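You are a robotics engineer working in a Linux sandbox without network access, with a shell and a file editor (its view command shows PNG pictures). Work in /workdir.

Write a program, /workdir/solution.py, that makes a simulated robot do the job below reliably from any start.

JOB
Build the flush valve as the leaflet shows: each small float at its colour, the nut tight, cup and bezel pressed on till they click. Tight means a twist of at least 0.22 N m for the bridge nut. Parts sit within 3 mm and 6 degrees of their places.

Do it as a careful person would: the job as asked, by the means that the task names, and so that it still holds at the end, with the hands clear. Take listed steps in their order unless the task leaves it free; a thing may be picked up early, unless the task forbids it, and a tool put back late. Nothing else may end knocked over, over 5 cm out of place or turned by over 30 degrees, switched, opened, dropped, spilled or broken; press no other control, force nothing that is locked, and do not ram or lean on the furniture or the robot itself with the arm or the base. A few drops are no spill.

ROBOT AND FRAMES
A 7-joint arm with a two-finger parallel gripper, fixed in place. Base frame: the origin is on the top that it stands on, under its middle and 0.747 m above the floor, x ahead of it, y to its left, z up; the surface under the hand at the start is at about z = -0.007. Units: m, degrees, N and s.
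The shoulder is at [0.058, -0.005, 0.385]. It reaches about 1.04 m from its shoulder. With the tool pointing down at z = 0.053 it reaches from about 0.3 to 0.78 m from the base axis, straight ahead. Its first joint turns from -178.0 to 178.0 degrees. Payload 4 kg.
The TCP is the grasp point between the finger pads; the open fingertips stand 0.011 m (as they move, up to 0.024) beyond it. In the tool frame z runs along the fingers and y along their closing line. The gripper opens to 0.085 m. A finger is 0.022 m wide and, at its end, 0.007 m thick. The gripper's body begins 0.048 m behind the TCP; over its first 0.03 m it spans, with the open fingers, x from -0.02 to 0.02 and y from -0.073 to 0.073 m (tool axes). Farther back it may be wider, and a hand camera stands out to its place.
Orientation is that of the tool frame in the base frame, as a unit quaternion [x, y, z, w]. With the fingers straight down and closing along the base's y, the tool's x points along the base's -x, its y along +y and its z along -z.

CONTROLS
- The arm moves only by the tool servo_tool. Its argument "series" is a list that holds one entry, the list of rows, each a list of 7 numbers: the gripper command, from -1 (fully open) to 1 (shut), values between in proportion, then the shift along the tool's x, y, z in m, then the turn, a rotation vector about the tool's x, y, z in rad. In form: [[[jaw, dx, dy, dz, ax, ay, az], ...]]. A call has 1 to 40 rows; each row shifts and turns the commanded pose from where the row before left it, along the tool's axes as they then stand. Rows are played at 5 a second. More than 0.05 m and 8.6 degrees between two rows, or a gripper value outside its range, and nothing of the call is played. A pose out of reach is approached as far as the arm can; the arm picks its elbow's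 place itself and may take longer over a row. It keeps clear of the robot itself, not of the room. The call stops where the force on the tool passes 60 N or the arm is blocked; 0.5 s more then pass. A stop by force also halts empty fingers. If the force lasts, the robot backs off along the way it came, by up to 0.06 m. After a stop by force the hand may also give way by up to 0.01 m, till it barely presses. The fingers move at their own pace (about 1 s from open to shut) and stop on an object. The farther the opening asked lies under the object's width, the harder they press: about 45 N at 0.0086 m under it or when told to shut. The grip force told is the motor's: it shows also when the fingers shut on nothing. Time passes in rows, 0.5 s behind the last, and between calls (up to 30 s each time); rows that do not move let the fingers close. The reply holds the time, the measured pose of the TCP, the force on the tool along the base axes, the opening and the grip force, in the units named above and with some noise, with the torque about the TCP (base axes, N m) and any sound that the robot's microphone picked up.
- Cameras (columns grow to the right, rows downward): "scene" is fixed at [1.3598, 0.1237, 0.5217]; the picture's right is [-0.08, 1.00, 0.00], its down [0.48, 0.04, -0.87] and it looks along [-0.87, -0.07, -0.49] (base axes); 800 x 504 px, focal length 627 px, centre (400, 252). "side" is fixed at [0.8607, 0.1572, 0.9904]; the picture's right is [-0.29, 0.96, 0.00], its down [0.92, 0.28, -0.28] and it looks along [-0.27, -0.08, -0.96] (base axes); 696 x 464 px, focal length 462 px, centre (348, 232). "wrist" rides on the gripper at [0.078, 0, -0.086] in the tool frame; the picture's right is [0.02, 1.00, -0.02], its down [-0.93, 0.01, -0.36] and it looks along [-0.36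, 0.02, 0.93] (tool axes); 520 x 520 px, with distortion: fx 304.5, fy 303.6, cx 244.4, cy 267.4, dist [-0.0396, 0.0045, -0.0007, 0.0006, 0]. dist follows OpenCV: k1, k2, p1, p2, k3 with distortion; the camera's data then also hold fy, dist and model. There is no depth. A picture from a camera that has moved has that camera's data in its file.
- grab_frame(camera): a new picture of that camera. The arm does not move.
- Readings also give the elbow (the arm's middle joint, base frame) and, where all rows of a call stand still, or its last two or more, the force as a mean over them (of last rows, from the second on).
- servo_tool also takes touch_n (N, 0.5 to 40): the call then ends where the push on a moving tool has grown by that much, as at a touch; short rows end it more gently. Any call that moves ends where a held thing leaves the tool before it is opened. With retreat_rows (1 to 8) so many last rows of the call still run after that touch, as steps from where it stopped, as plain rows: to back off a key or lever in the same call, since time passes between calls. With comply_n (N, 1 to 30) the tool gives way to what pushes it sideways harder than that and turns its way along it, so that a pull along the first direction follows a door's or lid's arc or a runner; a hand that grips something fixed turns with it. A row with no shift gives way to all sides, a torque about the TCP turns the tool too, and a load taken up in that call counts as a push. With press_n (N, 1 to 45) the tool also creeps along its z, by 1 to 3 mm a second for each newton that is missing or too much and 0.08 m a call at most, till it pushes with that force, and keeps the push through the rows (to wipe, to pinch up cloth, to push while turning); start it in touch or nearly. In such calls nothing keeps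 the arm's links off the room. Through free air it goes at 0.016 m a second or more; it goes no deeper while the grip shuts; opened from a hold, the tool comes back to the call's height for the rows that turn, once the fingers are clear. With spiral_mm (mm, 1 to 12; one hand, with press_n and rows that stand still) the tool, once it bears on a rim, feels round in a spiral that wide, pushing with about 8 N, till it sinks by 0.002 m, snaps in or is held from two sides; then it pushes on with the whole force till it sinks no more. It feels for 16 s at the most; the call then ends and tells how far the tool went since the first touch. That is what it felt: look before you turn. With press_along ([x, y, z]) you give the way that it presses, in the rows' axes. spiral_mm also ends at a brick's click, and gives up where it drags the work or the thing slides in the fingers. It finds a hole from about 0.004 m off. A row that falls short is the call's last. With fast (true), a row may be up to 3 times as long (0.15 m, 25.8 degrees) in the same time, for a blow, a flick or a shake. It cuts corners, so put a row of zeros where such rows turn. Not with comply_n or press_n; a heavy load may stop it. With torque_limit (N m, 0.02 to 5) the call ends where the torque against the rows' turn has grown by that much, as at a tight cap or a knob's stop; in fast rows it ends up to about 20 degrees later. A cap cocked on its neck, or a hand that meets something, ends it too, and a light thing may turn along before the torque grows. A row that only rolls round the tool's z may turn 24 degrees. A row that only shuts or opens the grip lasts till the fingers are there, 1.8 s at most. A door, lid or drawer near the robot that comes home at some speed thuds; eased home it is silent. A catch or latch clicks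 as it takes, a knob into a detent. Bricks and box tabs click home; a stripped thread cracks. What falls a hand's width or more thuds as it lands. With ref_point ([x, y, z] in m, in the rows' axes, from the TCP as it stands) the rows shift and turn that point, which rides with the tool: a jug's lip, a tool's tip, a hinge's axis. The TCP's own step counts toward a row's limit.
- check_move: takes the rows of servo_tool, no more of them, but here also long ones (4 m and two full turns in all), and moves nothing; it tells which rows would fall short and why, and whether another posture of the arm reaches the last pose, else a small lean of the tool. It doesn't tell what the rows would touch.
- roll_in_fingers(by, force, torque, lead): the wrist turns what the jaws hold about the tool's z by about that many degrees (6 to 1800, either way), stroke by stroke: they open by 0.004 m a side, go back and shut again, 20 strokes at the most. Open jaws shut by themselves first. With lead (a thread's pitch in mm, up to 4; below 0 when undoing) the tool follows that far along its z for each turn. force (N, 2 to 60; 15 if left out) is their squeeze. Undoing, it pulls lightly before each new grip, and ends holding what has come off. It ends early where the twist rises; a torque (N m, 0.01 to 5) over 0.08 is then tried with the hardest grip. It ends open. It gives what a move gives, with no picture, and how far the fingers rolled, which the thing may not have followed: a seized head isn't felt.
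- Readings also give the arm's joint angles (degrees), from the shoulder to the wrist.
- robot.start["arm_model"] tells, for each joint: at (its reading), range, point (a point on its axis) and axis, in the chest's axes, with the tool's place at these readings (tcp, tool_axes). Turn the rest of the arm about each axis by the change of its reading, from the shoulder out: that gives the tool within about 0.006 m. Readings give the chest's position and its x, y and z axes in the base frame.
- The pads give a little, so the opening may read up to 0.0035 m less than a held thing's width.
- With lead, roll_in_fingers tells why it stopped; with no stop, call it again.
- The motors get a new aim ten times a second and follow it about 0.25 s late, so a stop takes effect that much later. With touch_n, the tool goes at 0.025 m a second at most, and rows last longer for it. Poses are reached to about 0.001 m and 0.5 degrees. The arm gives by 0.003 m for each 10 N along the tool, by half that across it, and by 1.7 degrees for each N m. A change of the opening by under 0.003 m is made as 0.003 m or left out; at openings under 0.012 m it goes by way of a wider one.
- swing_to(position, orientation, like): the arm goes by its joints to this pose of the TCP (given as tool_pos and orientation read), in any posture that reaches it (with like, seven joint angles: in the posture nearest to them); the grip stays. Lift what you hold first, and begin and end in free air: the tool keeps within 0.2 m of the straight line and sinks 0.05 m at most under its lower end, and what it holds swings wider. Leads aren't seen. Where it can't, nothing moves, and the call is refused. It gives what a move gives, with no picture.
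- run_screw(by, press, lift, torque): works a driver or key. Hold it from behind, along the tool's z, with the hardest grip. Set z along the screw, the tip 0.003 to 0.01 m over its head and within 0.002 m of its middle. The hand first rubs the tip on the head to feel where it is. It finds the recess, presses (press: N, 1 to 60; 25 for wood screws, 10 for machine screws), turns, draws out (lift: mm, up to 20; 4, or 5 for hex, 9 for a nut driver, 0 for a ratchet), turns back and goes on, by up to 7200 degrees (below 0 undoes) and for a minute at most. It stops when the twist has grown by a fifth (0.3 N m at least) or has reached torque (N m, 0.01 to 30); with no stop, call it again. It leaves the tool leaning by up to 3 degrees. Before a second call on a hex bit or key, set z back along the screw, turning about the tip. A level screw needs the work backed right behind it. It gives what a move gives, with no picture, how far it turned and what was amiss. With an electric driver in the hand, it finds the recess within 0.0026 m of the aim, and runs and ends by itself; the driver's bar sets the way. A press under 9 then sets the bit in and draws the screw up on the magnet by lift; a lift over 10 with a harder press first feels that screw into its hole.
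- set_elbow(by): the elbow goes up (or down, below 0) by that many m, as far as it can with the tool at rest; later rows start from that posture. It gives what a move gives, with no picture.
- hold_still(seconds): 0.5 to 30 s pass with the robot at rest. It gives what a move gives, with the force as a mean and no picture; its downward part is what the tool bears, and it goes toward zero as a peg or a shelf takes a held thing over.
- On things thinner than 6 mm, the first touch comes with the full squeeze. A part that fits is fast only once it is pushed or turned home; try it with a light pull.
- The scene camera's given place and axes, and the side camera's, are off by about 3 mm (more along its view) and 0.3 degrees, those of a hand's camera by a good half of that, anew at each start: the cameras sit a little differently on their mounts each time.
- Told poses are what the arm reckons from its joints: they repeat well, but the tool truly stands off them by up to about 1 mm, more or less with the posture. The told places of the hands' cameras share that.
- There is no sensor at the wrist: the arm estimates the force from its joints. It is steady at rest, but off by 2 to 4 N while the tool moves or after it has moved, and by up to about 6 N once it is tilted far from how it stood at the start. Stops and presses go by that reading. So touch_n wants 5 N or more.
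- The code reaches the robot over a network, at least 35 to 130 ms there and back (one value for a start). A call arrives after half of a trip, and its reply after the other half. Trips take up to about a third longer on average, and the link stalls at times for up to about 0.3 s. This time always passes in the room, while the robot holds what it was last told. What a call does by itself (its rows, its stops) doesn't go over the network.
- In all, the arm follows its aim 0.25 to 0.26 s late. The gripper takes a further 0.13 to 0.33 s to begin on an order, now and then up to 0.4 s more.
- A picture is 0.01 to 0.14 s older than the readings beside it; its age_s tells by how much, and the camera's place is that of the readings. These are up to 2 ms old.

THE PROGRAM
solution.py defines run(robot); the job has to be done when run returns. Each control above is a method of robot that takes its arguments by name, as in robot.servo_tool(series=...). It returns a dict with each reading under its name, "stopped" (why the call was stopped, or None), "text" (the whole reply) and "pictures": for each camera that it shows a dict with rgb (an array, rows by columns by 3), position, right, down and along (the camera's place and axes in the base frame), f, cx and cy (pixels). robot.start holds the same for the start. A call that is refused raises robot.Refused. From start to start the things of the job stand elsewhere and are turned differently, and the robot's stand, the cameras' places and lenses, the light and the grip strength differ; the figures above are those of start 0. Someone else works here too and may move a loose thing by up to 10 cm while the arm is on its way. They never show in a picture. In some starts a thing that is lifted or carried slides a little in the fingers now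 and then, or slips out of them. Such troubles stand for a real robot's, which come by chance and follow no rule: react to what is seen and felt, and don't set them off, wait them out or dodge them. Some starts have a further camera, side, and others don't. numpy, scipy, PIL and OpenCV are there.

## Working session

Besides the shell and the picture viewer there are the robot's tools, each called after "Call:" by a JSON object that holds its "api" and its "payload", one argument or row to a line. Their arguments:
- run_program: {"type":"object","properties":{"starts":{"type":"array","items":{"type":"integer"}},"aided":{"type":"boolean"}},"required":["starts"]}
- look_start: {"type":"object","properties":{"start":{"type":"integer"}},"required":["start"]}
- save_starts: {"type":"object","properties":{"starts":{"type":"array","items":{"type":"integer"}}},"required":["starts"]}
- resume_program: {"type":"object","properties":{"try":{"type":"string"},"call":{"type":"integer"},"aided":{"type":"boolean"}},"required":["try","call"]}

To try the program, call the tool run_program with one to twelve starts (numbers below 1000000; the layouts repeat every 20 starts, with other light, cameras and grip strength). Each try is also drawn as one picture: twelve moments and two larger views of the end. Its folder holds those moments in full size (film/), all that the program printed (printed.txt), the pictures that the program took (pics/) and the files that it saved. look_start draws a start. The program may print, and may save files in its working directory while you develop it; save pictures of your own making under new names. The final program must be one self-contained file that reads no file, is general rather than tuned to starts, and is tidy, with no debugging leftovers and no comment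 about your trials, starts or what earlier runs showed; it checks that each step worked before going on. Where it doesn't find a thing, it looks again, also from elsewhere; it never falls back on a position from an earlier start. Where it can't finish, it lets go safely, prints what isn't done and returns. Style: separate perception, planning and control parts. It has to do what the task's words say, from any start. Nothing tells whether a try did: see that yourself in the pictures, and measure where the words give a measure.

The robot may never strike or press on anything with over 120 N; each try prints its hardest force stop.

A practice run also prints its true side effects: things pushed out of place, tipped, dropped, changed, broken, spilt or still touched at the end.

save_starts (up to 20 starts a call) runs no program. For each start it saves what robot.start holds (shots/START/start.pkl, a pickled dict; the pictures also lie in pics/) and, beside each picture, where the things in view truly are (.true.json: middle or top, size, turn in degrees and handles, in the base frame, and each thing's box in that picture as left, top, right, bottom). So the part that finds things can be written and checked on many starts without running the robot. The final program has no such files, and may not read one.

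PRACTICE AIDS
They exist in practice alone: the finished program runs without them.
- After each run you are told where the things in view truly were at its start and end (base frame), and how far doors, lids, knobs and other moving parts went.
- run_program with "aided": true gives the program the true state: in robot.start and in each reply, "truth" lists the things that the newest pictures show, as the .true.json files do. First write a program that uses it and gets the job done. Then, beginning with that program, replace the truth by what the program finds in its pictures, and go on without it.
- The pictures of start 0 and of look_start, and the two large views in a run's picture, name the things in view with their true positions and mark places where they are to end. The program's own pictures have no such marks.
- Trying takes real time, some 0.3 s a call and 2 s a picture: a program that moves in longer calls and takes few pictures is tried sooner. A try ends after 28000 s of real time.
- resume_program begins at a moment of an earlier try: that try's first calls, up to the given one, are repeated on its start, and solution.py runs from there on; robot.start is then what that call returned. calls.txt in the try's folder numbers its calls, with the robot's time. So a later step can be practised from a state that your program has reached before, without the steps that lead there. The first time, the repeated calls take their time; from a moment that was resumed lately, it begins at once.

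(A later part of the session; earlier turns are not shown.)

```bash
cd /workdir && cat src/20_camera.py src/22_fit.py src/24_mount.py src/25_topview.py src/28_hold.py
```

```text
# ======================================================================================================
# Perception
# ======================================================================================================

class Picture:
    """One image with the camera that took it; `axes` holds right, down and along as rows."""

    def __init__(self, data):
        self.rgb = np.asarray(data["rgb"], np.uint8)
        self.eye = np.array(data["position"], float)
        self.axes = np.array([data["right"], data["down"], data["along"]], float)
        self.focal = np.array([data["f"], data.get("fy", data["f"])], float)
        self.centre = np.array([data["cx"], data["cy"]], float) - PIXEL_SHIFT
        self.lens = np.array(data.get("dist", np.zeros(5)), float)
        self.size = np.array(self.rgb.shape[1::-1])
        self.hand = self.held = None
        self.smooth = cv2.GaussianBlur(self.rgb.astype(np.float32), (0, 0), 0.7)

    def project(self, points):
        """Pixels of base-frame points; those behind or far beside the camera land outside the image."""
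        local = (points - self.eye) @ self.axes.T
        depth = np.maximum(local[..., 2], 1e-4)
        x, y = local[..., 0] / depth, local[..., 1] / depth
        k1, k2, p1, p2, k3 = self.lens
        xc, yc = np.clip(x, -2, 2), np.clip(y, -2, 2)
        r2 = np.minimum(x * x + y * y, 2.2)
        gain = 1 + r2 * (k1 + r2 * (k2 + r2 * k3))
        u = x * gain + 2 * p1 * xc * yc + p2 * (r2 + 2 * xc * xc)
        v = y * gain + 2 * p2 * xc * yc + p1 * (r2 + 2 * yc * yc)
        return np.clip(np.stack([u, v], -1), -20, 20) * self.focal + self.centre

    def rays(self, pixels):
        """Base-frame directions of the lines of sight through pixels."""
        matrix = np.array([[self.focal[0], 0, self.centre[0]], [0, self.focal[1], self.centre[1]], [0, 0, 1]])
        flat = cv2.undistortPoints(np.asarray(pixels, float).reshape(-1, 1, 2), matrix, self.lens)[:, 0]
        return np.c_[flat, np.ones(len(flat))] @ self.axes

    def on_level(self, pixels, z):
        """Where the lines of sight through pixels meet the level plane at height z."""
        rays = self.rays(pixels)
        return self.eye + rays * ((z - self.eye[2]) / np.minimum(rays[:, 2:], -0.05))

    def inside(self, pixels, border=3):
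        return ((pixels >= border) & (pixels <= self.size - 1 - border)).all(-1)

    def shows(self, points, solids=(), border=3):
        """Which points lie in the image with neither the hand nor one of the solids before them."""
        seen = self.inside(self.project(points), border)
        for solid in filter(None, [self.hand, self.held, *solids]):
            if seen.any():
                seen[seen] = ~solid.hides(points[seen], self.eye)
        return seen

    @cached_property
    def clear(self):
        """An image that is 1 where neither the hand nor the picture's border is near, and 0 elsewhere."""
        pixels = np.stack(np.meshgrid(*(np.arange(1.5, size, 4) for size in self.size)), -1)
        seen = self.shows(self.eye + 0.5 * self.rays(pixels)).reshape(pixels.shape[:2])
        return cv2.erode(cv2.resize(seen.astype(np.float32), tuple(self.size)), np.ones((5, 5)))

    def colours(self, pixels):
        return sample(self.smooth, pixels)

    def contrast(self, pixels, normals):
        """Size of the colour step across each pixel along its normal, with the step along the edge taken off."""
        across = self.colours(pixels + normals) - self.colours(pixels - normals)
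        tangents = normals[..., ::-1] * (1, -1)
        along = self.colours(pixels + tangents) - self.colours(pixels - tangents)
        return np.maximum(np.linalg.norm(across, axis=-1) - 1.5 * np.linalg.norm(along, axis=-1), 0)


def sample(image, pixels):
    """Bilinear lookup for any array of pixels."""
    flat = np.asarray(pixels, np.float32).reshape(-1, 2)
    grid = np.zeros((len(flat) // 1024 + 1, 1024, 2), np.float32)
    grid.reshape(-1, 2)[:len(flat)] = flat
    values = cv2.remap(image, grid, None, cv2.INTER_LINEAR, borderMode=cv2.BORDER_REPLICATE)
    return values.reshape(-1, *image.shape[2:])[:len(flat)].reshape(*np.shape(pixels)[:-1], *image.shape[2:])


def image_edges(solid, picture, local, tangents):
    """Pixels of a solid's edge points, the edges' normals there and how many pixels a metre of edge covers."""
    pixels = picture.project(solid.to_base(local))
    along = (picture.project(solid.to_base(local + tangents * 1e-4)) - pixels) / 1e-4
    return pixels, unit(along[:, ::-1] * (1, -1)), np.linalg.norm(along, axis=1)


def visible_edges(solid, picture, others=()):
    """The solid's edge points that the picture shows, with their tangents, pixels, normals and weights.

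    Points that lie so near another edge that the two blur into one get little weight.
    """
    local, tangents, numbers = solid.shape.outline(solid.to_local(picture.eye))
    seen = picture.shows(solid.to_base(local), others)
    local, tangents, numbers = local[seen], tangents[seen], numbers[seen]
    pixels, normals, stretch = image_edges(solid, picture, local, tangents)
    weights = np.ones(len(local))
    if len(local) > 1:
        weights = np.clip(stretch / np.percentile(stretch, 75), 0, 1)
        pairs = cKDTree(pixels).query_pairs(5.0, output_type="ndarray")
        a, b = np.r_[pairs, pairs[:, ::-1]].T
        gap = np.abs(((pixels[a] - pixels[b]) * normals[a]).sum(1))
        crowded = (numbers[a] != numbers[b]) & (np.abs((normals[a] * normals[b]).sum(1)) > 0.9)
        weights[np.unique(a[crowded & (gap > 0.6) & (gap < 2.6)])] *= 0.25
    return local, tangents, pixels, normals, weights


def find_edges(picture, pixels, normals, reach):
    """Offset along each normal to the best nearby colour step, and how clear that step is (0 to 1)."""
    steps = np.arange(-reach - 0.5, reach + 0.6, 0.5)
    spots = pixels[:, None] + steps[:, None] * normals[:, None]
    normal, tangent = normals[:, None], (normals[:, ::-1] * (1, -1))[:, None]
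    change = sum(picture.colours(spots + k * tangent + 0.75 * normal)
                 - picture.colours(spots + k * tangent - 0.75 * normal) for k in (-1, 0, 1))
    size = np.linalg.norm(change, axis=-1) / 3
    left, middle, right = size[:, :-2], size[:, 1:-1], size[:, 2:]
    merit = np.sqrt(middle) * ((middle >= left) & (middle > right)) * np.exp(-0.5 * (steps[1:-1] / reach) ** 2)
    rows, best = np.arange(len(pixels)), merit.argmax(1)
    left, middle, right = left[rows, best], middle[rows, best], right[rows, best]
    offset = steps[1:-1][best] + np.clip(0.25 * (right - left) / np.maximum(2 * middle - left - right, 1e-6), -0.3, 0.3)
    return offset, np.clip((middle - 4) / 14, 0, 1) * (merit[rows, best] > 0)


@dataclass
class Fit:
    values: np.ndarray
    spread: np.ndarray
    support: float
    shown: float


def fit_edges(place, spread, pictures, others=(), reaches=(4, 3, 2, 1.5)):
    """Fits place(values, picture) -> Solid to the pictures' edges, from zeros with the given prior spread.

    `support` is the share of the visible outline that lies on an edge, `shown` how much outline was visible.
    """
    spread = np.asarray(spread, float)
    values, identity = np.zeros(len(spread)), np.eye(len(spread))
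    result = Fit(values, spread, 0.0, 0.0)
    for reach in reaches:
        found = []
        for picture in pictures:
            local, _, pixels, normals, weights = visible_edges(place(values * spread, picture), picture, others)
            if len(local) > 5:
                nudged = [picture.project(place((values + 0.01 * e) * spread, picture).to_base(local)) for e in identity]
                slopes = np.stack([((n - pixels) * normals).sum(1) / 0.01 for n in nudged], 1)
                found.append((slopes, weights, *find_edges(picture, pixels, normals, reach)))
        if not found:
            return Fit(values * spread, spread, 0.0, 0.0)
        slopes, weights, offsets, clearness = (np.concatenate(column) for column in zip(*found))
        step = np.zeros(len(spread))
        for softness in reach * np.array([1.0, 0.6, 0.4, 0.3, 0.3]):
            trust = weights * clearness / (1 + ((offsets - slopes @ step) / softness) ** 2) ** 2
            normal = slopes.T @ (slopes * trust[:, None]) + identity
            step = np.linalg.solve(normal, slopes.T @ (trust * offsets) - values)
        values = values + step
        on_edge = (np.abs(offsets - slopes @ step) < 0.9) * np.minimum(3 * clearness, 1)
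        result = Fit(values * spread, np.sqrt(np.diag(np.linalg.inv(normal))) * spread,
                     float(weights @ on_edge / weights.sum()), float(weights.sum()))
    return result


def edge_scores(solid, picture, shifts, others=()):
    """How well the solid's outline lies on the picture's edges (0 to 1) for each of many small shifts."""
    local, _, _, normals, weights = visible_edges(solid, picture, others)
    if len(local) < 10:
        return np.zeros(len(shifts))
    keep = slice(None, None, 1 + len(local) // 200)
    pixels = picture.project(solid.to_base(local[keep]) + np.asarray(shifts)[:, None])
    contrast = picture.contrast(pixels, normals[keep]) * picture.inside(pixels)
    return contrast / (contrast + 15) @ weights[keep] / weights[keep].sum()


def grid(reach, step, first=(1, 0, 0), second=(0, 1, 0)):
    """Shifts that fill a disc in the plane of two directions."""
    ticks = np.arange(-int(reach / step), int(reach / step) + 1) * step
    a, b = (g.ravel() for g in np.meshgrid(ticks, ticks))
    keep = np.hypot(a, b) <= reach + 1e-9
    return np.outer(a[keep], first) + np.outer(b[keep], second)


def mean_pose(poses):
    spots, rots = zip(*poses)
    return np.mean(spots, 0), Rotation.from_matrix(np.array(rots)).mean().as_matrix()


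class CameraMount:
    """Where the hand's camera truly sits on the tool: `eye`, and `axes` as rows.

    `told` and `seen` gather its place as the robot tells it, and as its view of the open finger pads gives it.
    """

    def __init__(self, data, arm):
        self.blank, self.told, self.seen = Picture(data), [], []
        self.tool_pose(self.blank, arm)
        self.eye, self.axes = self.told[0]

    def tool_pose(self, picture, arm):
        """Where the tool was for a picture, by the arm's reading and the camera's together."""
        self.told.append((arm.rot.T @ (picture.eye - arm.pos), picture.axes @ arm.rot))
        eye, axes = mean_pose(self.told)
        rot = picture.axes.T @ axes
        return mean_pose([(arm.pos, arm.rot), (picture.eye - rot @ eye, rot)])

    def measure_by_pads(self, data, opening):
        """Takes in a picture with the fingers fully open."""
        picture = Picture(data)
        picture.eye, picture.axes = mean_pose(self.told)
        pads = Solid(pad_outline(opening), np.zeros(3))
        sideways = grid(4 * MM, 0.4 * MM, *picture.axes[:2])
        shifts = np.vstack([sideways + picture.axes[2] * depth for depth in np.arange(-8.4, 8.5, 0.7) * MM])
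        pads = pads.moved(shifts[edge_scores(pads, picture, shifts).argmax()])
        fit = fit_edges(lambda values, _: pads.moved(values[:3], values[3:]), [3 * MM] * 3 + [0.2 * DEG] * 3,
                        [picture], reaches=(2, 1.5, 1.5))
        if fit.support > 0.75:
            pads = pads.moved(fit.values[:3], fit.values[3:])
            self.seen.append((pads.to_local(picture.eye), picture.axes @ pads.rot))
            self.eye, self.axes = mean_pose(self.seen)

    def turn_view(self, spin):
        """Allows for all things showing turned about the TCP by a small rotation vector (tool frame)."""
        self.eye, self.axes = self.eye @ turn(spin), self.axes @ turn(spin)

    def picture(self, data, arm):
        """The picture with its camera corrected, and with the hand that covers part of it."""
        picture = Picture(data)
        return self.carry(picture, Solid(Shape(boxes=finger_boxes(arm.opening) + [PALM_BOX]), *self.tool_pose(picture, arm)))

    def carry(self, picture, hand):
        picture.eye, picture.axes, picture.hand = hand.to_base(self.eye), self.axes @ hand.rot.T, hand
        return picture

    def would_show(self, points, hand):
        """Which points a picture from that place of the hand would show clear of the fingers and of its border."""
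        return self.carry(copy.copy(self.blank), hand).shows(points, border=15)


class TopView:
    """Pictures laid onto a level plane, as a map of its colours and of the directions of the edges in it."""

    def __init__(self, pictures, area, z, cell):
        low, high = area
        self.z, self.cell = z, cell
        self.points = np.stack(np.meshgrid(np.arange(low[0], high[0], cell), np.arange(low[1], high[1], cell), z), -1)[:, :, 0]
        edges = colours = count = 0
        for picture in pictures:
            pixels = picture.project(self.points)
            seen, rgb = (sample(picture.clear, pixels) > 0.9)[..., None], picture.colours(pixels)
            gx, gy = cv2.Sobel(rgb, -1, 1, 0) / 4, cv2.Sobel(rgb, -1, 0, 1) / 4
            # The doubled angle makes an edge count the same whichever side is the brighter.
            doubled = np.stack([(gx * gx - gy * gy).sum(-1), 2 * (gx * gy).sum(-1)], -1)
            power = np.linalg.norm(doubled, axis=-1, keepdims=True)
            grain = 8 * np.median(power[seen]) + 10 if seen.any() else 1
            edges, colours, count = edges + seen * doubled / (power + grain), colours + seen * rgb, count + seen
        self.edges, self.colours = (np.float32(total / np.maximum(count, 1)) for total in (edges, colours))

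    def cell_of(self, point):
        return np.round((point - self.points[0, 0])[1::-1] / self.cell).astype(int)

    def match(self, points, tangents):
        """For each cell, how well an outline put there lies along the edges (up to 1)."""
        cells = np.round(points[:, :2] / self.cell).astype(int)
        reach, (tx, ty) = np.abs(cells).max(0), tangents[:, :2].T
        kernel = np.zeros((2 * reach[1] + 1, 2 * reach[0] + 1, 2), np.float32)
        np.add.at(kernel, tuple((cells + reach).T[::-1]), np.c_[ty * ty - tx * tx, -2 * tx * ty] / (tx @ tx + ty @ ty))
        return sum(cv2.filter2D(self.edges[..., k], -1, kernel[..., k], borderType=cv2.BORDER_CONSTANT) for k in (0, 1))

    def peaks(self, scores, count, apart):
        """The best cells of a stack of score maps: for each its point, its layer and its score."""
        best, layers = np.max(scores, 0), np.argmax(scores, 0)
        found = []
        for _ in range(count):
            row, column = np.unravel_index(best.argmax(), best.shape)
            found.append((self.points[row, column], layers[row, column], float(best[row, column])))
            cv2.circle(best, (int(column), int(row)), int(apart / self.cell), -1.0, -1)
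        return found

    def search(self, solid, yaws, count):
        """Likely places of a solid, which stands over the origin, by its edges at the height of the plane."""
        local, tangents, _ = solid.shape.outline(solid.to_local(100 * UP))
        points, tangents = solid.to_base(local), tangents @ solid.rot.T
        level = np.abs(points[:, 2] - self.z) < (1.5 * MM if abs(solid.axis[2]) > 0.9 else solid.radius)
        scores = [self.match(points[level] @ turn(-UP * yaw), tangents[level] @ turn(-UP * yaw)) for yaw in yaws]
        return [(solid.moved(point * FLAT, UP * yaws[layer], np.zeros(3)), score)
                for point, layer, score in self.peaks(scores, count, solid.radius)]


def around(point, reach):
    return point - reach, point + reach


def segments(ends, step):
    """Points along straight segments, with their tangents."""
    runs = [np.linspace(a, b, int(np.linalg.norm(b - a) / step)) for a, b in ends]
    return np.vstack(runs), np.vstack([np.tile(unit(run[-1] - run[0]), (len(run), 1)) for run in runs])


class Hold:
    """A part between the pads. `solid` is its place in the tool frame, kept up to date if it slides.

    A fit in the hand alone is a little off, so `looks` keeps such a fit and only a clear change of it counts.
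    """

    def __init__(self, part, solid, picture):
        self.part, self.solid = part, solid.seen_from(picture.hand.pos, picture.hand.rot)
        self.looks, self.support = self.fit(self.solid, picture, 0.5)

    @staticmethod
    def fit(guess, picture, freedom):
        """The guess slid and swung between the pads to where the picture shows it, and its support."""
        def slid(values):
            return guess.moved(values[:3], (0, values[3], 0), guess.middle)

        fit = fit_edges(lambda values, _: slid(values).carried_by(picture.hand.pos, picture.hand.rot),
                        np.array([MM, 0.05 * MM, MM, DEG]) * freedom, [picture], reaches=(3, 2, 1.5, 1.5))
        return slid(fit.values), fit.support

    def slides(self, picture):
        """Places that the part may have slid to, each with its merit; the farther, the less likely."""
        hand = picture.hand
        shifts = grid(14 * MM, 0.7 * MM, hand.rot[:, 0], hand.rot[:, 2])
        for swing in np.arange(-24, 25, 4) * DEG:
            guess = self.looks.moved(spin=(0, swing, 0), about=self.looks.middle).carried_by(hand.pos, hand.rot)
            scores = edge_scores(guess, picture, shifts) - 8 * np.linalg.norm(shifts, axis=1)
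            for start in {scores.argmax(), len(shifts) // 2}:
                looks, support = self.fit(guess.moved(shifts[start]).seen_from(hand.pos, hand.rot), picture, 0.5)
                shift = looks.middle - self.looks.middle
                merit = support - 20 * np.linalg.norm(shift) - 0.4 * np.sqrt(abs(swing))
                yield merit, shift, turn_vector(looks.rot @ self.looks.rot.T)

    def trim(self, picture):
        """Follows a slight creep across the line of sight, in a picture with nothing close behind the part."""
        hand = picture.hand
        across = unit(np.cross((0, 1, 0), self.looks.middle - hand.to_local(picture.eye)))
        picture = copy.copy(picture)
        picture.held = None
        fit = fit_edges(lambda values, _: self.looks.moved(values * across).carried_by(hand.pos, hand.rot),
                        [0.5 * MM], [picture], reaches=(3, 2, 1.5))
        self.solid, self.looks = self.solid.moved(fit.values * across), self.looks.moved(fit.values * across)

    def follow(self, picture):
        """Follows the part if it has slid. Returns whether it is still in the hand."""
        _, support = self.fit(self.looks, picture, 0.1)
        if support < 0.85 * self.support:
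            merit, shift, swing = max(self.slides(picture), key=lambda slide: slide[0])
            if merit > support + 0.08:
                support = merit
                self.solid, self.looks = (solid.moved(shift, swing, solid.middle) for solid in (self.solid, self.looks))
        shown = self.looks.carried_by(picture.hand.pos, picture.hand.rot)
        return support - colour_doubt(shown, self.part.colour, [picture]) > 0.25 * self.support
```

```bash
cd /workdir && cat src/26_find.py
```

```text
FOUND, BODY_SHOWN, STILL_THERE = 0.62, 0.55, 0.45
REACH_AREA = (-0.35, -1.05), (1.1, 1.05)
WIDE_REACHES = (6, 5, 4, 3, 2, 1.5)


def half_turn(step):
    return np.arange(0, 180, step) * DEG


def colour_doubt(solid, colour, pictures, others=()):
    """How much (from 0 up) the solid's colour in the pictures speaks against its being the thing of that colour."""
    core = solid.to_base(solid.shape.core())
    seen = np.vstack([picture.colours(picture.project(core[picture.shows(core, others)])) for picture in pictures])
    angle = np.arccos(min(unit(np.median(seen, 0) + 8) @ unit(np.add(colour, 8.0)), 1)) if len(seen) else 0.0
    return max(angle - 13 * DEG, angle / 20) / (20 * DEG)


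def share_in_view(solid, pictures, others=()):
    core = solid.to_base(solid.shape.core())
    return max(picture.shows(core, others, border=8).mean() for picture in pictures)


def refine(solid, pictures, others=(), across=2 * MM, height=0.5 * MM, lean=0.0, growth=0.0, reaches=(4, 3, 2, 1.5)):
    """The solid moved to where the pictures show it, within the given freedoms, and the fit."""
    yaw = 3 * DEG if len(solid.shape.boxes) or abs(solid.axis[2]) < 0.9 else 0.0

    def place(values, _=None):
        return solid.moved(values[:3], values[3:6], solid.middle, values[6])

    fit = fit_edges(place, [across, across, height, lean, lean, yaw, growth], pictures, others, reaches)
    return place(fit.values), fit


def likeness(part, solid, pictures, others=()):
    """How well (up to 1) the pictures show the part at the solid's place; each of them may be a little off."""
    fits = [refine(solid, [picture], others, 0.5 * MM, 0.0, reaches=(2, 1.5))[1] for picture in pictures]
    support = sum(fit.support * fit.shown for fit in fits) / max(sum(fit.shown for fit in fits), 1)
    return support - colour_doubt(solid, part.colour, pictures, others)


def best_shift(solid, pictures, shifts, others=()):
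    return solid.moved(shifts[sum(edge_scores(solid, picture, shifts, others) for picture in pictures).argmax()])


def paper_contrast(picture, poses, inner, outer):
    """For each pose (x, y, yaw), how much whiter the picture is at the inner points than at the outer ones."""
    whiteness = np.log(cv2.morphologyEx(picture.smooth.min(-1), cv2.MORPH_CLOSE, np.ones((11, 11))) + 10)
    shifts, rots = (poses * FLAT)[:, None], turns_about(UP, -poses[:, 2])
    inner, outer = (picture.project(points @ rots + shifts) for points in (inner, outer))
    steps = np.clip((sample(whiteness, inner) - sample(whiteness, outer)) / 0.3, -1, 1) - 0.3
    return (steps * sample(picture.clear, inner) * sample(picture.clear, outer)).mean(1)


def find_leaflet(pictures, table_z):
    """The sloping leaflet, or None. The best of many poses are narrowed down to where its border shows."""
    sheet = Solid(LEAFLET, UP * (table_z + 2 * MM), turn((LEAFLET_SLOPE, 0, 0)))
    (left, right), (bottom, top), _ = LEAFLET.boxes[0]
    corners = np.array([(left, bottom, 0), (right, bottom, 0), (right, top, 0), (left, top, 0)])
    sides = [(a + (b - a) / 8, b + (a - b) / 8) for a, b in zip(corners, np.roll(corners, -1, 0))]
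    border, tangents = segments(sides, 0.05)
    poses = np.vstack([grid(0.8, 0.04) + (0.3, 0, yaw) for yaw in np.arange(0, 360, 10) * DEG])
    nudges = np.vstack([grid(1, 0.5) + UP * yaw for yaw in np.linspace(-4, 4, 5)])
    for margin in (40 * MM, 25 * MM, 14 * MM, 8 * MM, 4 * MM):
        inner, outer = (sheet.to_base(border + side * margin * np.cross(tangents, UP)) for side in (-1, 1))
        scores = sum(paper_contrast(picture, poses, inner, outer) for picture in pictures)
        best = poses[np.argsort(-scores)[:150]]
        poses = (best[:, None] + margin * nudges).reshape(-1, 3)
    return sheet.moved(best[0] * FLAT, best[0] * UP) if scores.max() > 0.2 else None


def find_trays(view, yaws, count):
    """Likely trays in a view at the height of their rims, each with its score."""
    def sides(yaw, half_gap, half_length):
        ends = [[(side * x, -half_length, 0), (side * x, half_length, 0)] for side in (-1, 1) for x in (half_gap, half_gap - 4 * MM)]
        return view.match(*segments(np.array(ends) @ turn(-UP * yaw), view.cell))

    widths, lengths = (np.arange(low, high, view.cell) for low, high in TRAY_HALF_SIZES)
    scores, sizes = [], []
    for yaw in yaws:
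        long = np.array([sides(yaw, width, lengths[0] - 0.01) for width in widths])
        short = np.array([sides(yaw + np.pi / 2, length, widths[0] - 0.01) for length in lengths])
        scores.append((long.max(0) + short.max(0)) / 2)
        sizes.append(np.uint8([long.argmax(0), short.argmax(0)]))
    trays = []
    for point, layer, score in view.peaks(scores, count, 2 * widths[0]):
        width, length = sizes[layer][(..., *view.cell_of(point))]
        rim = tray_rim(widths[width], lengths[length])
        trays.append((Solid(rim, point - UP * TRAY_RIM, turn(UP * yaws[layer])), score))
    return trays


def find_body(pictures, place, area):
    """The valve's body, or None. When it is first found, its size and the table's height are measured too."""
    known = place.body is not None
    view = TopView(pictures, area, place.table_z + PLATE.height, 3 * MM)
    guesses = [guess for scale in ([place.scale] if known else [0.93, 0.98, 1.03, 1.08])
               for guess in view.search(Solid(PLATE, UP * place.table_z, scale=scale), half_turn(4), 4)]
    guesses.sort(key=lambda guess: colour_doubt(guess[0], PLATE_COLOUR, pictures) - guess[1])
    best, best_support = None, BODY_SHOWN if known else STILL_THERE
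    for plate, _ in guesses[:4]:
        body = replace(plate, shape=BODY)
        if known and body.rot[:, 0] @ place.body.rot[:, 0] < 0:
            body = body.moved(spin=UP * np.pi)
        fitted, freedom = place.with_body(body).valve()[1:], {} if known else {"height": 5 * MM, "growth": 0.03}
        body = best_shift(body, pictures, grid(6 * MM, MM), fitted)
        body, fit = refine(body, pictures, fitted, 4 * MM, reaches=WIDE_REACHES, **freedom)
        if fit.support > best_support:
            best, best_support = body, fit.support
    return best


def read_marks(body, picture):
    """How much redder the mark at the body's +x end is than the one at its -x end; 0 where they don't show."""
    xs, zs = (ticks.ravel() for ticks in np.meshgrid(np.linspace(-5, 5, 5), np.linspace(21, 27, 4)))
    side, redness = np.sign(body.to_local(picture.eye)[1]), []
    for end in (-ROD_OFFSET, ROD_OFFSET):
        patch = body.to_base(np.c_[end + xs, 0 * xs + 12 * side, zs] * MM)
        if not picture.shows(patch).all():
            return 0.0
        red, green, _ = picture.colours(picture.project(patch)).mean(0)
        redness.append((red - green) / (red + green))
    return redness[1] - redness[0]


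def rest_poses(part, scale, fallen):
    """How a part may rest over the origin: the solid, the height of its clearest edges and the yaws to try."""
    upright = Solid(part.shape, np.zeros(3), scale=scale)
    poses = [(upright, upright.height, [0.0] if part.is_round else half_turn(4))]
    if fallen and part.is_round:
        lying = upright.moved(UP * upright.radius - upright.middle, (0, np.pi / 2, 0), upright.middle)
        poses.append((lying, upright.radius, half_turn(10)))
        if not part.fits_either_way_up:
            poses.append((lying, upright.radius, half_turn(10) + np.pi))
            poses.append((upright.upside_down(), upright.height, [0.0]))
    return poses


def part_sightings(part, pictures, place, area, others, fallen):
    """Places in the area where the part seems to rest, each with its merit."""
    level = place.table_z + TRAY_FLOOR / 2
    for pose, height, yaws in rest_poses(part, place.scale, fallen):
        for guess, score in TopView(pictures, area, level + height, 1.2 * MM).search(pose.moved(UP * level), yaws, 3 + 3 * fallen):
            if score < (0.25 if fallen else 0.45) or any(overlap(guess, other) for other in others):
                continue
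            guess = guess.moved(UP * (place.ground(guess.middle) - level))
            solid, fit = refine(best_shift(guess, pictures, grid(4 * MM, 0.8 * MM), others), pictures, others)
            if fallen and fit.support < 0.75:
                leaning, loose_fit = refine(solid, pictures, others, 4 * MM, 4 * MM, 10 * DEG, reaches=WIDE_REACHES * 2)
                if loose_fit.support > fit.support + 0.15:
                    solid, fit = leaning, loose_fit
            if share_in_view(solid, pictures, others) > 0.5:
                yield likeness(part, solid, pictures, others), solid


def overlap(solid, other):
    """Whether two things can't both be where they are said to be."""
    spots = np.linspace(solid.middle, solid.middle * FLAT + other.middle * UP, 4)
    return other.distance(spots).min() < 6 * MM


def update_parts(place, pictures, area, parts, fallen=()):
    """Brings the places of the loose parts up to date; those in `fallen` are looked for on any face."""
    confirmed = {}
    for part, solid in list(place.loose.items()):
        others = place.valve() + [other for other in place.loose.values() if other is not solid]
        if share_in_view(solid, pictures, others) > 0.8:
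            solid, _ = refine(solid, pictures, others, height=0.2 * MM)
            if likeness(part, solid, pictures, others) > STILL_THERE:
                confirmed[part] = solid
            else:
                place.last_seen[part] = place.loose.pop(part).middle
    others = place.valve() + list(confirmed.values())
    sightings = [(*sighting, part) for part in parts if part not in confirmed
                 for sighting in part_sightings(part, pictures, place, area, others, part in fallen)]
    for merit, solid, part in sorted(sightings, key=lambda sighting: -sighting[0]):
        if merit > FOUND and part not in confirmed and not any(overlap(solid, other) for other in confirmed.values()):
            confirmed[part] = solid
    place.loose.update(confirmed)
    return confirmed


def measure_body(place, pictures):
    """The body where nearby pictures show it, and the fit.

    The camera is known best near the fingers, so a small turn of the whole view about them is fitted along.
    """
    def placed(values):
        return place.body.moved(values[:3], UP * values[3])

    def seen(values, picture):
        return placed(values).moved(spin=values[4:], about=picture.hand.pos)

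    fit = fit_edges(seen, [2 * MM, 2 * MM, 0.3 * MM, 1.5 * DEG] + [0.05 * DEG] * 3, pictures, place.valve()[1:], WIDE_REACHES)
    return placed(fit.values), fit


def gauge_body(body, pictures):
    """The body with its size and height, and the turn about the TCP (tool frame) with which the camera shows it."""
    def placed(values):
        return body.moved(values[:3], UP * values[3], growth=values[4])

    def seen(values, picture):
        return placed(values).moved(spin=picture.hand.rot @ values[5:], about=picture.hand.pos)

    pictures = [picture for picture in pictures if share_in_view(body, [picture]) > 0.5
                and refine(body, [picture], across=0.5 * MM)[1].support > BODY_SHOWN]
    fit = fit_edges(seen, [2 * MM] * 3 + [DEG, 0.01] + [0.15 * DEG] * 3, pictures, reaches=WIDE_REACHES)
    return placed(fit.values), fit.values[5:]


def find_on_post(part, pictures, place):
    """The part where it sits on its post, be that at its seat or stuck higher up, and the fit."""
    place.move_body(measure_body(place, pictures)[0])
    others = [place.seat(other) for other in place.fitted if other is not part] + [place.body]
    heights = np.arange(part.seat, part.entry + 3, 2.0)
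    scores = [sum(edge_scores(place.seat(part, height), picture, grid(1.6 * MM, 0.8 * MM), others) for picture in pictures).max()
              for height in heights]
    found = [refine(place.seat(part), pictures, others, MM, MM, 0.5 * DEG)]
    for height in heights[np.argsort(scores)[-3:]]:
        solid, fit = refine(place.seat(part, height), pictures, others, 2 * MM, 3 * MM, 6 * DEG, reaches=WIDE_REACHES * 2)
        found.append((solid, replace(fit, support=0.85 * fit.support)))
    return max(found, key=lambda each: each[1].support)


def is_seated(solid, seat, run):
    return -4 * MM < solid.pos[2] - seat.pos[2] < (3 + run) * MM and solid.lean < 5 * DEG
```

```bash
cd /workdir && cat src/32_space.py src/34_views.py src/36_grasps.py
```

```text
TRAVEL_STEP, TRAVEL_TURN, LEAST_SLACK, AMPLE_ROOM = 0.025, 7 * DEG, 1.5 * DEG, 0.02


def fill_with_balls(shape):
    """Balls (x, y, z, radius) that fill a shape's boxes, with bare points on their corners."""
    balls = []
    for box in shape.boxes:
        radius = (box[:, 1] - box[:, 0]).min() / 2
        ticks = [np.linspace(low + radius, high - radius, int(np.ceil((high - low - 2 * radius) / radius / 1.6 - 1e-6)) + 1)
                 for low, high in box]
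        for spots, size in ((ticks, radius), (box, 0.0)):
            balls += [(*centre, size) for centre in np.stack(np.meshgrid(*spots), -1).reshape(-1, 3)]
    return np.array(balls).reshape(-1, 4)


def hand_balls(opening, held=None):
    """The hand, the wrist and what the fingers hold, as balls in the tool frame."""
    balls = [fill_with_balls(Shape(boxes=HAND_BOXES + finger_boxes(opening))),
             [(0, 0, -z, 0.042 if z < 0.26 else 0.055) for z in np.arange(0.115, 0.33, 0.025)]]
    if held is not None:
        rim = held.to_base(held.shape.outline(-UP)[0][::3])
        balls.append(np.c_[rim, np.zeros(len(rim))])
    return np.vstack(balls)


def clearances(centres, radii, obstacles):
    """For each set of balls (first axis), the least room beyond the obstacles' margins."""
    radii, points = np.broadcast_to(radii, centres.shape[:-1]).ravel(), centres.reshape(-1, 3)
    room, lows, highs = np.full(len(points), AMPLE_ROOM), points.T - radii, points.T + radii
    for obstacle in obstacles:
        low, high = obstacle.solid.bounds(obstacle.margin + AMPLE_ROOM)
        near = np.flatnonzero(np.all([(highs[k] > low[k]) & (lows[k] < high[k]) for k in range(3)], 0))
        if len(near):
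            room[near] = np.minimum(room[near], obstacle.solid.distance(points[near]) - radii[near] - obstacle.margin)
    return room.reshape(len(centres), -1).min(1)


def balls_at(balls, pos, rot):
    """The balls' centres with the tool at each pose."""
    return pos[..., None, :] + balls[:, :3] @ np.swapaxes(rot, -1, -2)


def straight(start, end, rot):
    """Poses along a line, without the first."""
    spots = np.linspace(start, end, 2 + int(np.linalg.norm(end - start) / TRAVEL_STEP))[1:]
    return spots, np.tile(rot, (len(spots), 1, 1))


def arc(start, start_rot, end, end_rot, long_way):
    """Poses round the base from one pose to another, without the first; the hand turns the short or the long way."""
    round_base, turning = bearing(end) - bearing(start), heading_of(end_rot) - heading_of(start_rot)
    twist = wrap(turning - round_base)
    sweep = round_base + twist - long_way * np.copysign(2 * np.pi, twist)
    lean = turn_vector(turn(-UP * turning) @ end_rot @ start_rot.T)
    radii = np.hypot(*start[:2]), np.hypot(*end[:2])
    length = np.linalg.norm([max(radii) * round_base, radii[1] - radii[0], end[2] - start[2]])
    shares = np.linspace(0, 1, 2 + int(max(length / TRAVEL_STEP, (abs(sweep) + np.linalg.norm(lean)) / TRAVEL_TURN)))[1:]
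    radius, angle, z = (np.array([radii[0], bearing(start), start[2]])
                        + np.outer(shares, [radii[1] - radii[0], round_base, end[2] - start[2]])).T
    return (np.c_[radius * np.cos(angle), radius * np.sin(angle), z],
            np.array([turn(UP * sweep * share) @ turn(lean * share) @ start_rot for share in shares]))


@dataclass
class Reach:
    """Places that the TCP visits in turn with one orientation. `way` holds the poses that lead to the first."""
    path: np.ndarray
    rot: np.ndarray
    cost: float = 0.0
    grasp: Solid = None
    gap: float = 0.0
    way: tuple = None


class Space:
    """Tells where the arm can be, and how it gets there, without touching the things of the workplace."""

    FOREARM_RADIUS = 0.055
    EASY_RADIUS = 0.55

    def __init__(self, kinematics, place):
        self.kinematics, self.place = kinematics, place

    def room(self, pos, rot, balls, obstacles):
        centres = balls_at(balls, pos, rot)
        lowest = (centres[..., 2] - balls[:, 3]).reshape(len(centres), -1).min(1)
        return np.where(lowest < self.place.table_z, -1.0, clearances(centres, balls[:, 3], obstacles))

    def rank(self, reaches, balls, obstacles):
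        """The reaches that are clear and within the joints' ranges, cheapest first."""
        if not reaches:
            return []
        paths, rots = np.array([r.path for r in reaches]), np.array([r.rot for r in reaches])
        room = self.room(paths, rots[:, None], balls, obstacles)
        slack = np.min([self.kinematics.best_slack(paths[:, stage], rots) for stage in range(paths.shape[1])], 0)
        cost = (np.array([r.cost for r in reaches]) + 6 * np.exp(-np.maximum(room, 0) / (4 * MM))
                + 4 * np.exp(-np.maximum(slack, 0) / (6 * DEG)))
        return [replace(reaches[k], cost=cost[k]) for k in np.argsort(cost) if room[k] > 0 and slack[k] > LEAST_SLACK]

    def ways(self, pos, rot, reach, balls):
        """Ways for the hand that go up, across and down to a reach, lowest first.

        Across, they pass over wherever the valve may have been pushed to meanwhile.
        """
        goal, obstacles = reach.path[0], self.place.obstacles()
        allowed = np.minimum(self.room(np.array([pos, goal]), np.array([rot, reach.rot]), balls, obstacles) - 2 * MM, 0)
        for level in self.place.table_z + np.array([0.0, 0.16, 0.2, 0.23, 0.26, 0.3, 0.35, 0.42]):
            for pull in (0.0, 1.5):
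                tops = []
                for end in (pos, goal):
                    rise = max(level - end[2], 0)
                    tops.append(end + rise * UP + min(pull * rise, 1) * (self.EASY_RADIUS * unit(end * FLAT) - end * FLAT))
                up, down = straight(pos, tops[0], rot), straight(tops[1], goal, reach.rot)
                if any(self.room(*leg, balls, obstacles).min() < least for leg, least in zip((up, down), allowed)):
                    continue
                for long_way in (False, True):
                    across = arc(tops[0], rot, tops[1], reach.rot, long_way)
                    if self.room(*across, balls, obstacles + self.place.valve_range()).min() > 5 * MM:
                        yield tuple(np.concatenate(column) for column in zip(up, across, down))

    def route(self, arm, reaches, balls):
        """The best of the reaches that the arm can get to and go through from where it is, with its way."""
        options = []
        for reach in reaches[:24]:
            if options and reach.cost > min(option.cost for option in options) - 0.8:
                break
            ways = list(islice(self.ways(arm.aim_pos, arm.aim_rot, reach, balls), 6))
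            runs = [(np.r_[spots, reach.path], np.r_[rots, [reach.rot] * len(reach.path)]) for spots, rots in ways]
            for way, (postures, arrived) in zip(ways, self.kinematics.trace(arm.joints, runs)):
                slack = self.kinematics.slack(postures)
                forearm = clearances(self.kinematics.forearm_points(postures), self.FOREARM_RADIUS, self.place.obstacles())
                if arrived and slack.min() > min(LEAST_SLACK, slack[0]) - DEG and forearm.min() >= min(0, forearm[0]):
                    strain = len(way[0]) / 60 + 0.5 * (np.abs(postures[-1, 2::2]).max() / (120 * DEG)) ** 4
                    options.append(replace(reach, way=way, cost=reach.cost + strain))
        return min(options, key=lambda option: option.cost, default=None)

    def postures_over(self, reaches, height, balls):
        """Poses high over the reaches, each with a posture from which the arm has a way to them."""
        for reach in reaches[:12]:
            pos = self.EASY_RADIUS * unit(reach.path[0] * FLAT) + height * UP
            for joints, arrived in zip(*self.kinematics.postures(pos[None], reach.rot[None])):
                arm = SimpleNamespace(aim_pos=pos, aim_rot=reach.rot, joints=joints)
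                if arrived and self.kinematics.slack(joints[None])[0] > 0 and self.route(arm, [reach], balls):
                    yield pos, reach.rot, joints


HEADINGS = np.arange(0, 360, 15) * DEG


def plan_views(space, mount, eye, points):
    """Ways to hold the camera at `eye` so that it shows the points, best first."""
    fingers, reaches = Shape(boxes=finger_boxes(FULL_OPENING)), []
    aim, best_ray = unit(np.mean(points, 0) - eye), unit(mount.axes[2] - 0.2 * mount.axes[1])
    for heading in HEADINGS:
        for tilt in np.arange(-20, 71, 10) * DEG:
            rot = tool_frame(heading, tilt)
            pos, off_axis = eye - rot @ mount.eye, np.arccos(min(aim @ rot @ best_ray, 1))
            if off_axis < 25 * DEG:
                missed = 1 - mount.would_show(points, Solid(fingers, pos, rot)).mean()
                reaches.append(Reach(pos[None], rot, 10 * missed + 2 * off_axis))
    return space.rank(reaches, hand_balls(FULL_OPENING) + (0, 0, 0, 0.01), space.place.obstacles())


TILTS = np.radians([-30, -20, -10, 0, 10, 20, 30, 38, 45])
STEEP_TILTS = np.radians([-55, -50, -45, -35, 50, 55, 60, 65, 70])
PICK_GAP, RELEASE_GAP, HOVER = 6 * MM, 4 * MM, 0.08


def jaw_opening(part, grasp, gap=0.0):
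    """The opening that leaves a gap beside a part. Taken from its underside, a part is held at its widest."""
    width = 2 * grasp.radius if grasp.axis[2] > 0 else part.width * MM * grasp.scale
    return min(width + 2 * gap, FULL_OPENING)


def working_hand(part, grasp, gap):
    """The room that the hand takes up between holding the part and standing open around it."""
    return np.unique(np.vstack([hand_balls(jaw_opening(part, grasp, each)) for each in (0, gap)]), axis=0)


def holding(part, scale, tilt, lean=0.0):
    """The part in the tool frame when a hand with that tilt to its axis takes it from where it rests at that lean.

    On a lying part the pads must not stand out beyond its side, which rests on the ground. A soft part
    is taken near the pads' corners, so that it bulges evenly round them.
    """
    rot, side = tool_frame(0, tilt), np.copysign(PAD_HALF_WIDTH, tilt)
    solid = Solid(part.shape, np.zeros(3), scale=scale)
    offset = PAD_HALF_WIDTH * (np.cos(tilt) - abs(np.sin(tilt))) ** (3 if part.is_soft else 1)
    height = part.grip_height * MM * scale
    if lean > 135 * DEG:
        solid, height = solid.upside_down(), 2.5 * MM
    elif lean > 45 * DEG:
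        offset = max(offset, 2 * PAD_HALF_WIDTH * np.cos(tilt) - part.width * MM * scale / 2 + 2.5 * MM, 0)
        height = min(height, solid.height - 9 * MM - offset * abs(np.tan(tilt)))
    corner = rot @ (-side, 0, tip_reach(jaw_opening(part, solid.seen_from(np.zeros(3), rot))))
    return solid.moved(corner + (np.sign(side) * offset, 0, -height)).seen_from(np.zeros(3), rot)


def tool_pose(grasp, solid):
    """The tool's pose that puts what it holds at the solid's place."""
    rot = solid.rot @ grasp.rot.T
    return solid.pos - rot @ grasp.pos, rot


def spun(part, solid, flips=False):
    """The solid turned in the ways that leave it looking the same."""
    ends = [solid] + [solid.upside_down()] * (flips and part.fits_either_way_up)
    return [end.moved(spin=end.axis * angle) for end in ends for angle in (HEADINGS if part.is_round else (0, np.pi))]


def nearest_tool_pose(part, grasp, solid, rot):
    """Of the tool poses that put a held part at the solid's place, the one turned least from `rot`."""
    now = grasp.carried_by(np.zeros(3), rot)
    solid = max(spun(part, solid, flips=True), key=lambda each: (each.rot * now.rot).sum())
    if part.is_round:
        solid = solid.moved(spin=solid.axis * (turn_vector(now.rot @ solid.rot.T) @ solid.axis))
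    return tool_pose(grasp, solid)


def sighting_spots(above, rot):
    """Two places behind a place over the valve, from which the camera sees the valve past the fingers."""
    back, aside = unit(np.cross(rot[:, 1], UP)), unit(rot[:, 1] * FLAT)
    return [above + 0.05 * back + side * 0.04 * aside for side in (-1, 1)]


def plan_placings(space, part, grasp):
    """Ways to put a held part on its post, best first.

    Each path has two places to sight the post from, the place over it and the lowest that the hand can reach.
    """
    place, reaches = space.place, []
    if grasp.axis[2] > 0:
        return []
    balls, obstacles = working_hand(part, grasp, RELEASE_GAP), place.obstacles(part, 2 * MM)
    # Squeezed out of round, a soft part would jam on the tube, so it is let go just below the shoulder.
    end = SHOULDER_TOP - 5 if part.is_soft else part.seat
    lifts = np.linspace(1, 0, 24) ** 1.5 * (part.entry - end + 5) * MM * place.scale
    engaged = lifts <= (lifts[0] - 13 * MM if part.fastening == "loose" else 0)
    for seat in spun(part, place.seat(part, end)):
        pos, rot = tool_pose(grasp, seat)
        room = np.minimum.accumulate(space.room(pos + lifts[:, None] * UP, rot, balls, obstacles))
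        lowest = min((balls_at(balls, pos, rot)[:, 2] - balls[:, 3]).min(), seat.pos[2])
        for least in (0.0, 3 * MM):
            if (engaged & (room > least)).any():
                slide, over = lifts[room > least].min(), pos + lifts[0] * UP
                sights = sighting_spots(pos + UP * (place.valve_top() + 0.02 - lowest), rot)
                reaches.append(Reach(np.array([*sights, over, pos + slide * UP]), rot, (slide / 0.035) ** 2, grasp=grasp))
    return space.rank(reaches, balls, obstacles)


def from_above(pos):
    return pos + np.linspace(HOVER, 0, 5)[:, None] * UP


def grasp_choices(part, solid):
    """Ways to hold a part, each with its cost, cheapest first: at any tilt, also higher up or off its middle."""
    stands, shifts = solid.lean < 45 * DEG, [(0, 0, 0)]
    if not part.is_round:
        shifts += [(along, 0, 0) for along in (-20, 20, -40, 40)]
    elif stands and part.grip_height < 10 and part.shape.height > 18 * MM:
        shifts += [(0, 0, 11 - part.grip_height)]
    choices = []
    for tilt in TILTS if stands else STEEP_TILTS:
        grasp = holding(part, solid.scale, tilt, solid.lean)
        for shift in shifts:
            cost = stands * abs(tilt - part.best_tilt) / (15 * DEG) + abs(shift[0]) / 20 + shift[2] / 3
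            choices.append((cost, grasp.moved(-grasp.rot @ shift * MM)))
    return sorted(choices, key=lambda choice: choice[0])


def pick_obstacles(place, part):
    return place.obstacles(part, 2 * MM if place.is_on_valve(place.loose[part]) else 8 * MM)


def plan_picks(space, part, failed):
    """Ways to take a loose part that let the hand put it on its post, or else stand it up, best first.

    Hand orientations like those that have failed before come last.
    """
    solid, options = space.place.loose[part], []
    fallen = solid.lean > 45 * DEG
    for cost, grasp in grasp_choices(part, solid):
        if options and cost > options[0].cost:
            break
        picks, poses = [], [tool_pose(grasp, each) for each in spun(part, solid, flips=fallen)]
        for gap, pinch in ((PICK_GAP, 0), (2 * MM, 2)):
            reaches = []
            for pos, rot in poses:
                failures = sum((rot * bad).sum() > 2.8 for bad in failed)
                reaches.append(Reach(from_above(pos), rot, cost + pinch + 10 * abs(rot[2, 1]) + 3 * failures, grasp, gap))
            picks += space.rank(reaches, working_hand(part, grasp, gap), pick_obstacles(space.place, part))
        if picks:
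            onward = [reach.cost for reach in plan_placings(space, part, grasp)]
            if fallen and not onward:
                onward = [reach.cost + 10 for reach in plan_set_downs(space, part, grasp, solid.middle)]
            options += [replace(pick, cost=pick.cost + onward[0]) for pick in picks if onward]
            options.sort(key=lambda option: option.cost)
    return options


def pick_is_clear(space, part, reach):
    balls = working_hand(part, reach.grasp, reach.gap)
    return space.room(reach.path, reach.rot, balls, pick_obstacles(space.place, part)).min() > -1.5 * MM


def plan_drags(space, part):
    """Ways to draw a hemmed-in part into the open, with a corner of the shut fingertips in its bore."""
    solid, obstacles = space.place.loose[part], space.place.obstacles(part)
    if solid.lean > 10 * DEG or part.post != "tube" or part is CENTRE_BUTTON or space.place.is_on_valve(solid):
        return []
    rim, shifts = solid.to_base(solid.shape.outline(UP)[0]), grid(0.02, 0.005)
    shift = shifts[clearances(rim + shifts[:, None], 0.0, obstacles).argmax()]
    reaches = []
    for heading in HEADINGS:
        for tilt in (35 * DEG, -30 * DEG):
            rot = tool_frame(heading, tilt)
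            corner = rot @ (-np.copysign(PAD_HALF_WIDTH, tilt), 0, tip_reach(0))
            pos = solid.top - 3.5 * MM * UP - corner - 1.5 * MM * unit(rot[:, 2] * FLAT)
            reaches.append(Reach(np.array([pos + HOVER * UP, pos, pos + shift]), rot))
    return space.rank(reaches, hand_balls(0), obstacles)


def fingertip_gap(part, scale):
    """The opening that sets both fingertips on a fitted part's top, clear of whatever stands out of it."""
    gaps = {CUP: 38.2, RING_BUTTON: 23, CENTRE_BUTTON: 2, BEZEL: 44.6}
    return gaps.get(part, 31 if part.post == "tube" else 10) * MM * scale


def plan_pushes(space, part, solid):
    """The fingers' opening, and ways to come down on a part that has caught on its post."""
    place, reaches, opening = space.place, [], fingertip_gap(part, space.place.scale)
    for heading, tilt in product(HEADINGS, np.array([0, 20, 38]) * DEG):
        rot = tool_frame(heading, tilt)
        tip = rot @ (-PAD_HALF_WIDTH * np.sign(tilt), 0, tip_reach(opening))
        pos = place.seat(part).pos * FLAT + UP * solid.highest - tip
        reaches.append(Reach(np.linspace(pos * FLAT + UP * (place.valve_top() + 0.05), pos, 6), rot, 3 * tilt))
    return opening, space.rank(reaches, hand_balls(opening), place.obstacles(part, 0.0))


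def plan_fastenings(space, part):
    """The fingers' opening, and ways to come down along a fitted part's axis: round the nut, or onto a rim."""
    place, rest = space.place, space.place.seat(part, part.seat + part.run)
    if part.fastening == "screwed":
        grasp = holding(part, place.scale, 0.0)
        opening, (pos, _) = jaw_opening(part, grasp, RELEASE_GAP), tool_pose(grasp, rest)
    else:
        opening = fingertip_gap(part, place.scale)
        pos = rest.top + tip_reach(opening) * UP
    above = rest.pos * FLAT + UP * (place.valve_top() + 0.05)
    reaches = [Reach(np.array([above, *sighting_spots(above, rot), pos]), rot) for rot in map(tool_frame, HEADINGS)]
    return opening, space.rank(reaches, hand_balls(opening), place.fixtures)


def resting_tilts(part, grasp):
    """Tilts of the hand at which a held part comes to stand, or else to lie, when it is let go; each with its lean."""
    upright, tipping = np.arctan2(grasp.axis[0], -grasp.axis[2]), np.arctan2(grasp.radius, grasp.height / 2)
    tilts = [(upright, 0.0)] + [(tilt, abs(wrap(tilt - upright))) for tilt in STEEP_TILTS if abs(upright) > 50 * DEG]
    tilts = [(tilt, lean) for tilt, lean in tilts if lean < tipping]
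    if tipping < 66 * DEG:
        tilts += [(wrap(upright + side * np.pi / 2), np.pi / 2) for side in (-1, 1)]
    return [(tilt, lean) for tilt, lean in tilts if abs(tilt) < 75 * DEG]


def plan_set_downs(space, part, grasp, near):
    """Ways to set a held part down on a free spot near a point, as nearly upright as the hand can."""
    place, reaches = space.place, []
    spots = [spot * FLAT + UP * place.ground(spot) for spot in near + grid(0.09, 0.03)]
    room = clearances(np.array(spots)[:, None] + 5 * MM * UP, grasp.radius + 5 * MM, place.obstacles(part))
    costs = [np.linalg.norm(spot - near) / 0.06 - free / 0.01 for spot, free in zip(spots, room)]
    for best, (tilt, lean), heading in product(np.argsort(costs)[:8], resting_tilts(part, grasp), HEADINGS[::2]):
        rot = tool_frame(heading, tilt)
        solid = grasp.carried_by(np.zeros(3), rot)
        pos = spots[best] - solid.middle + UP * (solid.highest - solid.middle[2] + MM)
        reaches.append(Reach(from_above(pos), rot, costs[best] + lean / (5 * DEG)))
    return space.rank(reaches, np.r_[working_hand(part, grasp, PICK_GAP), hand_balls(0, grasp)], place.obstacles(part))
```

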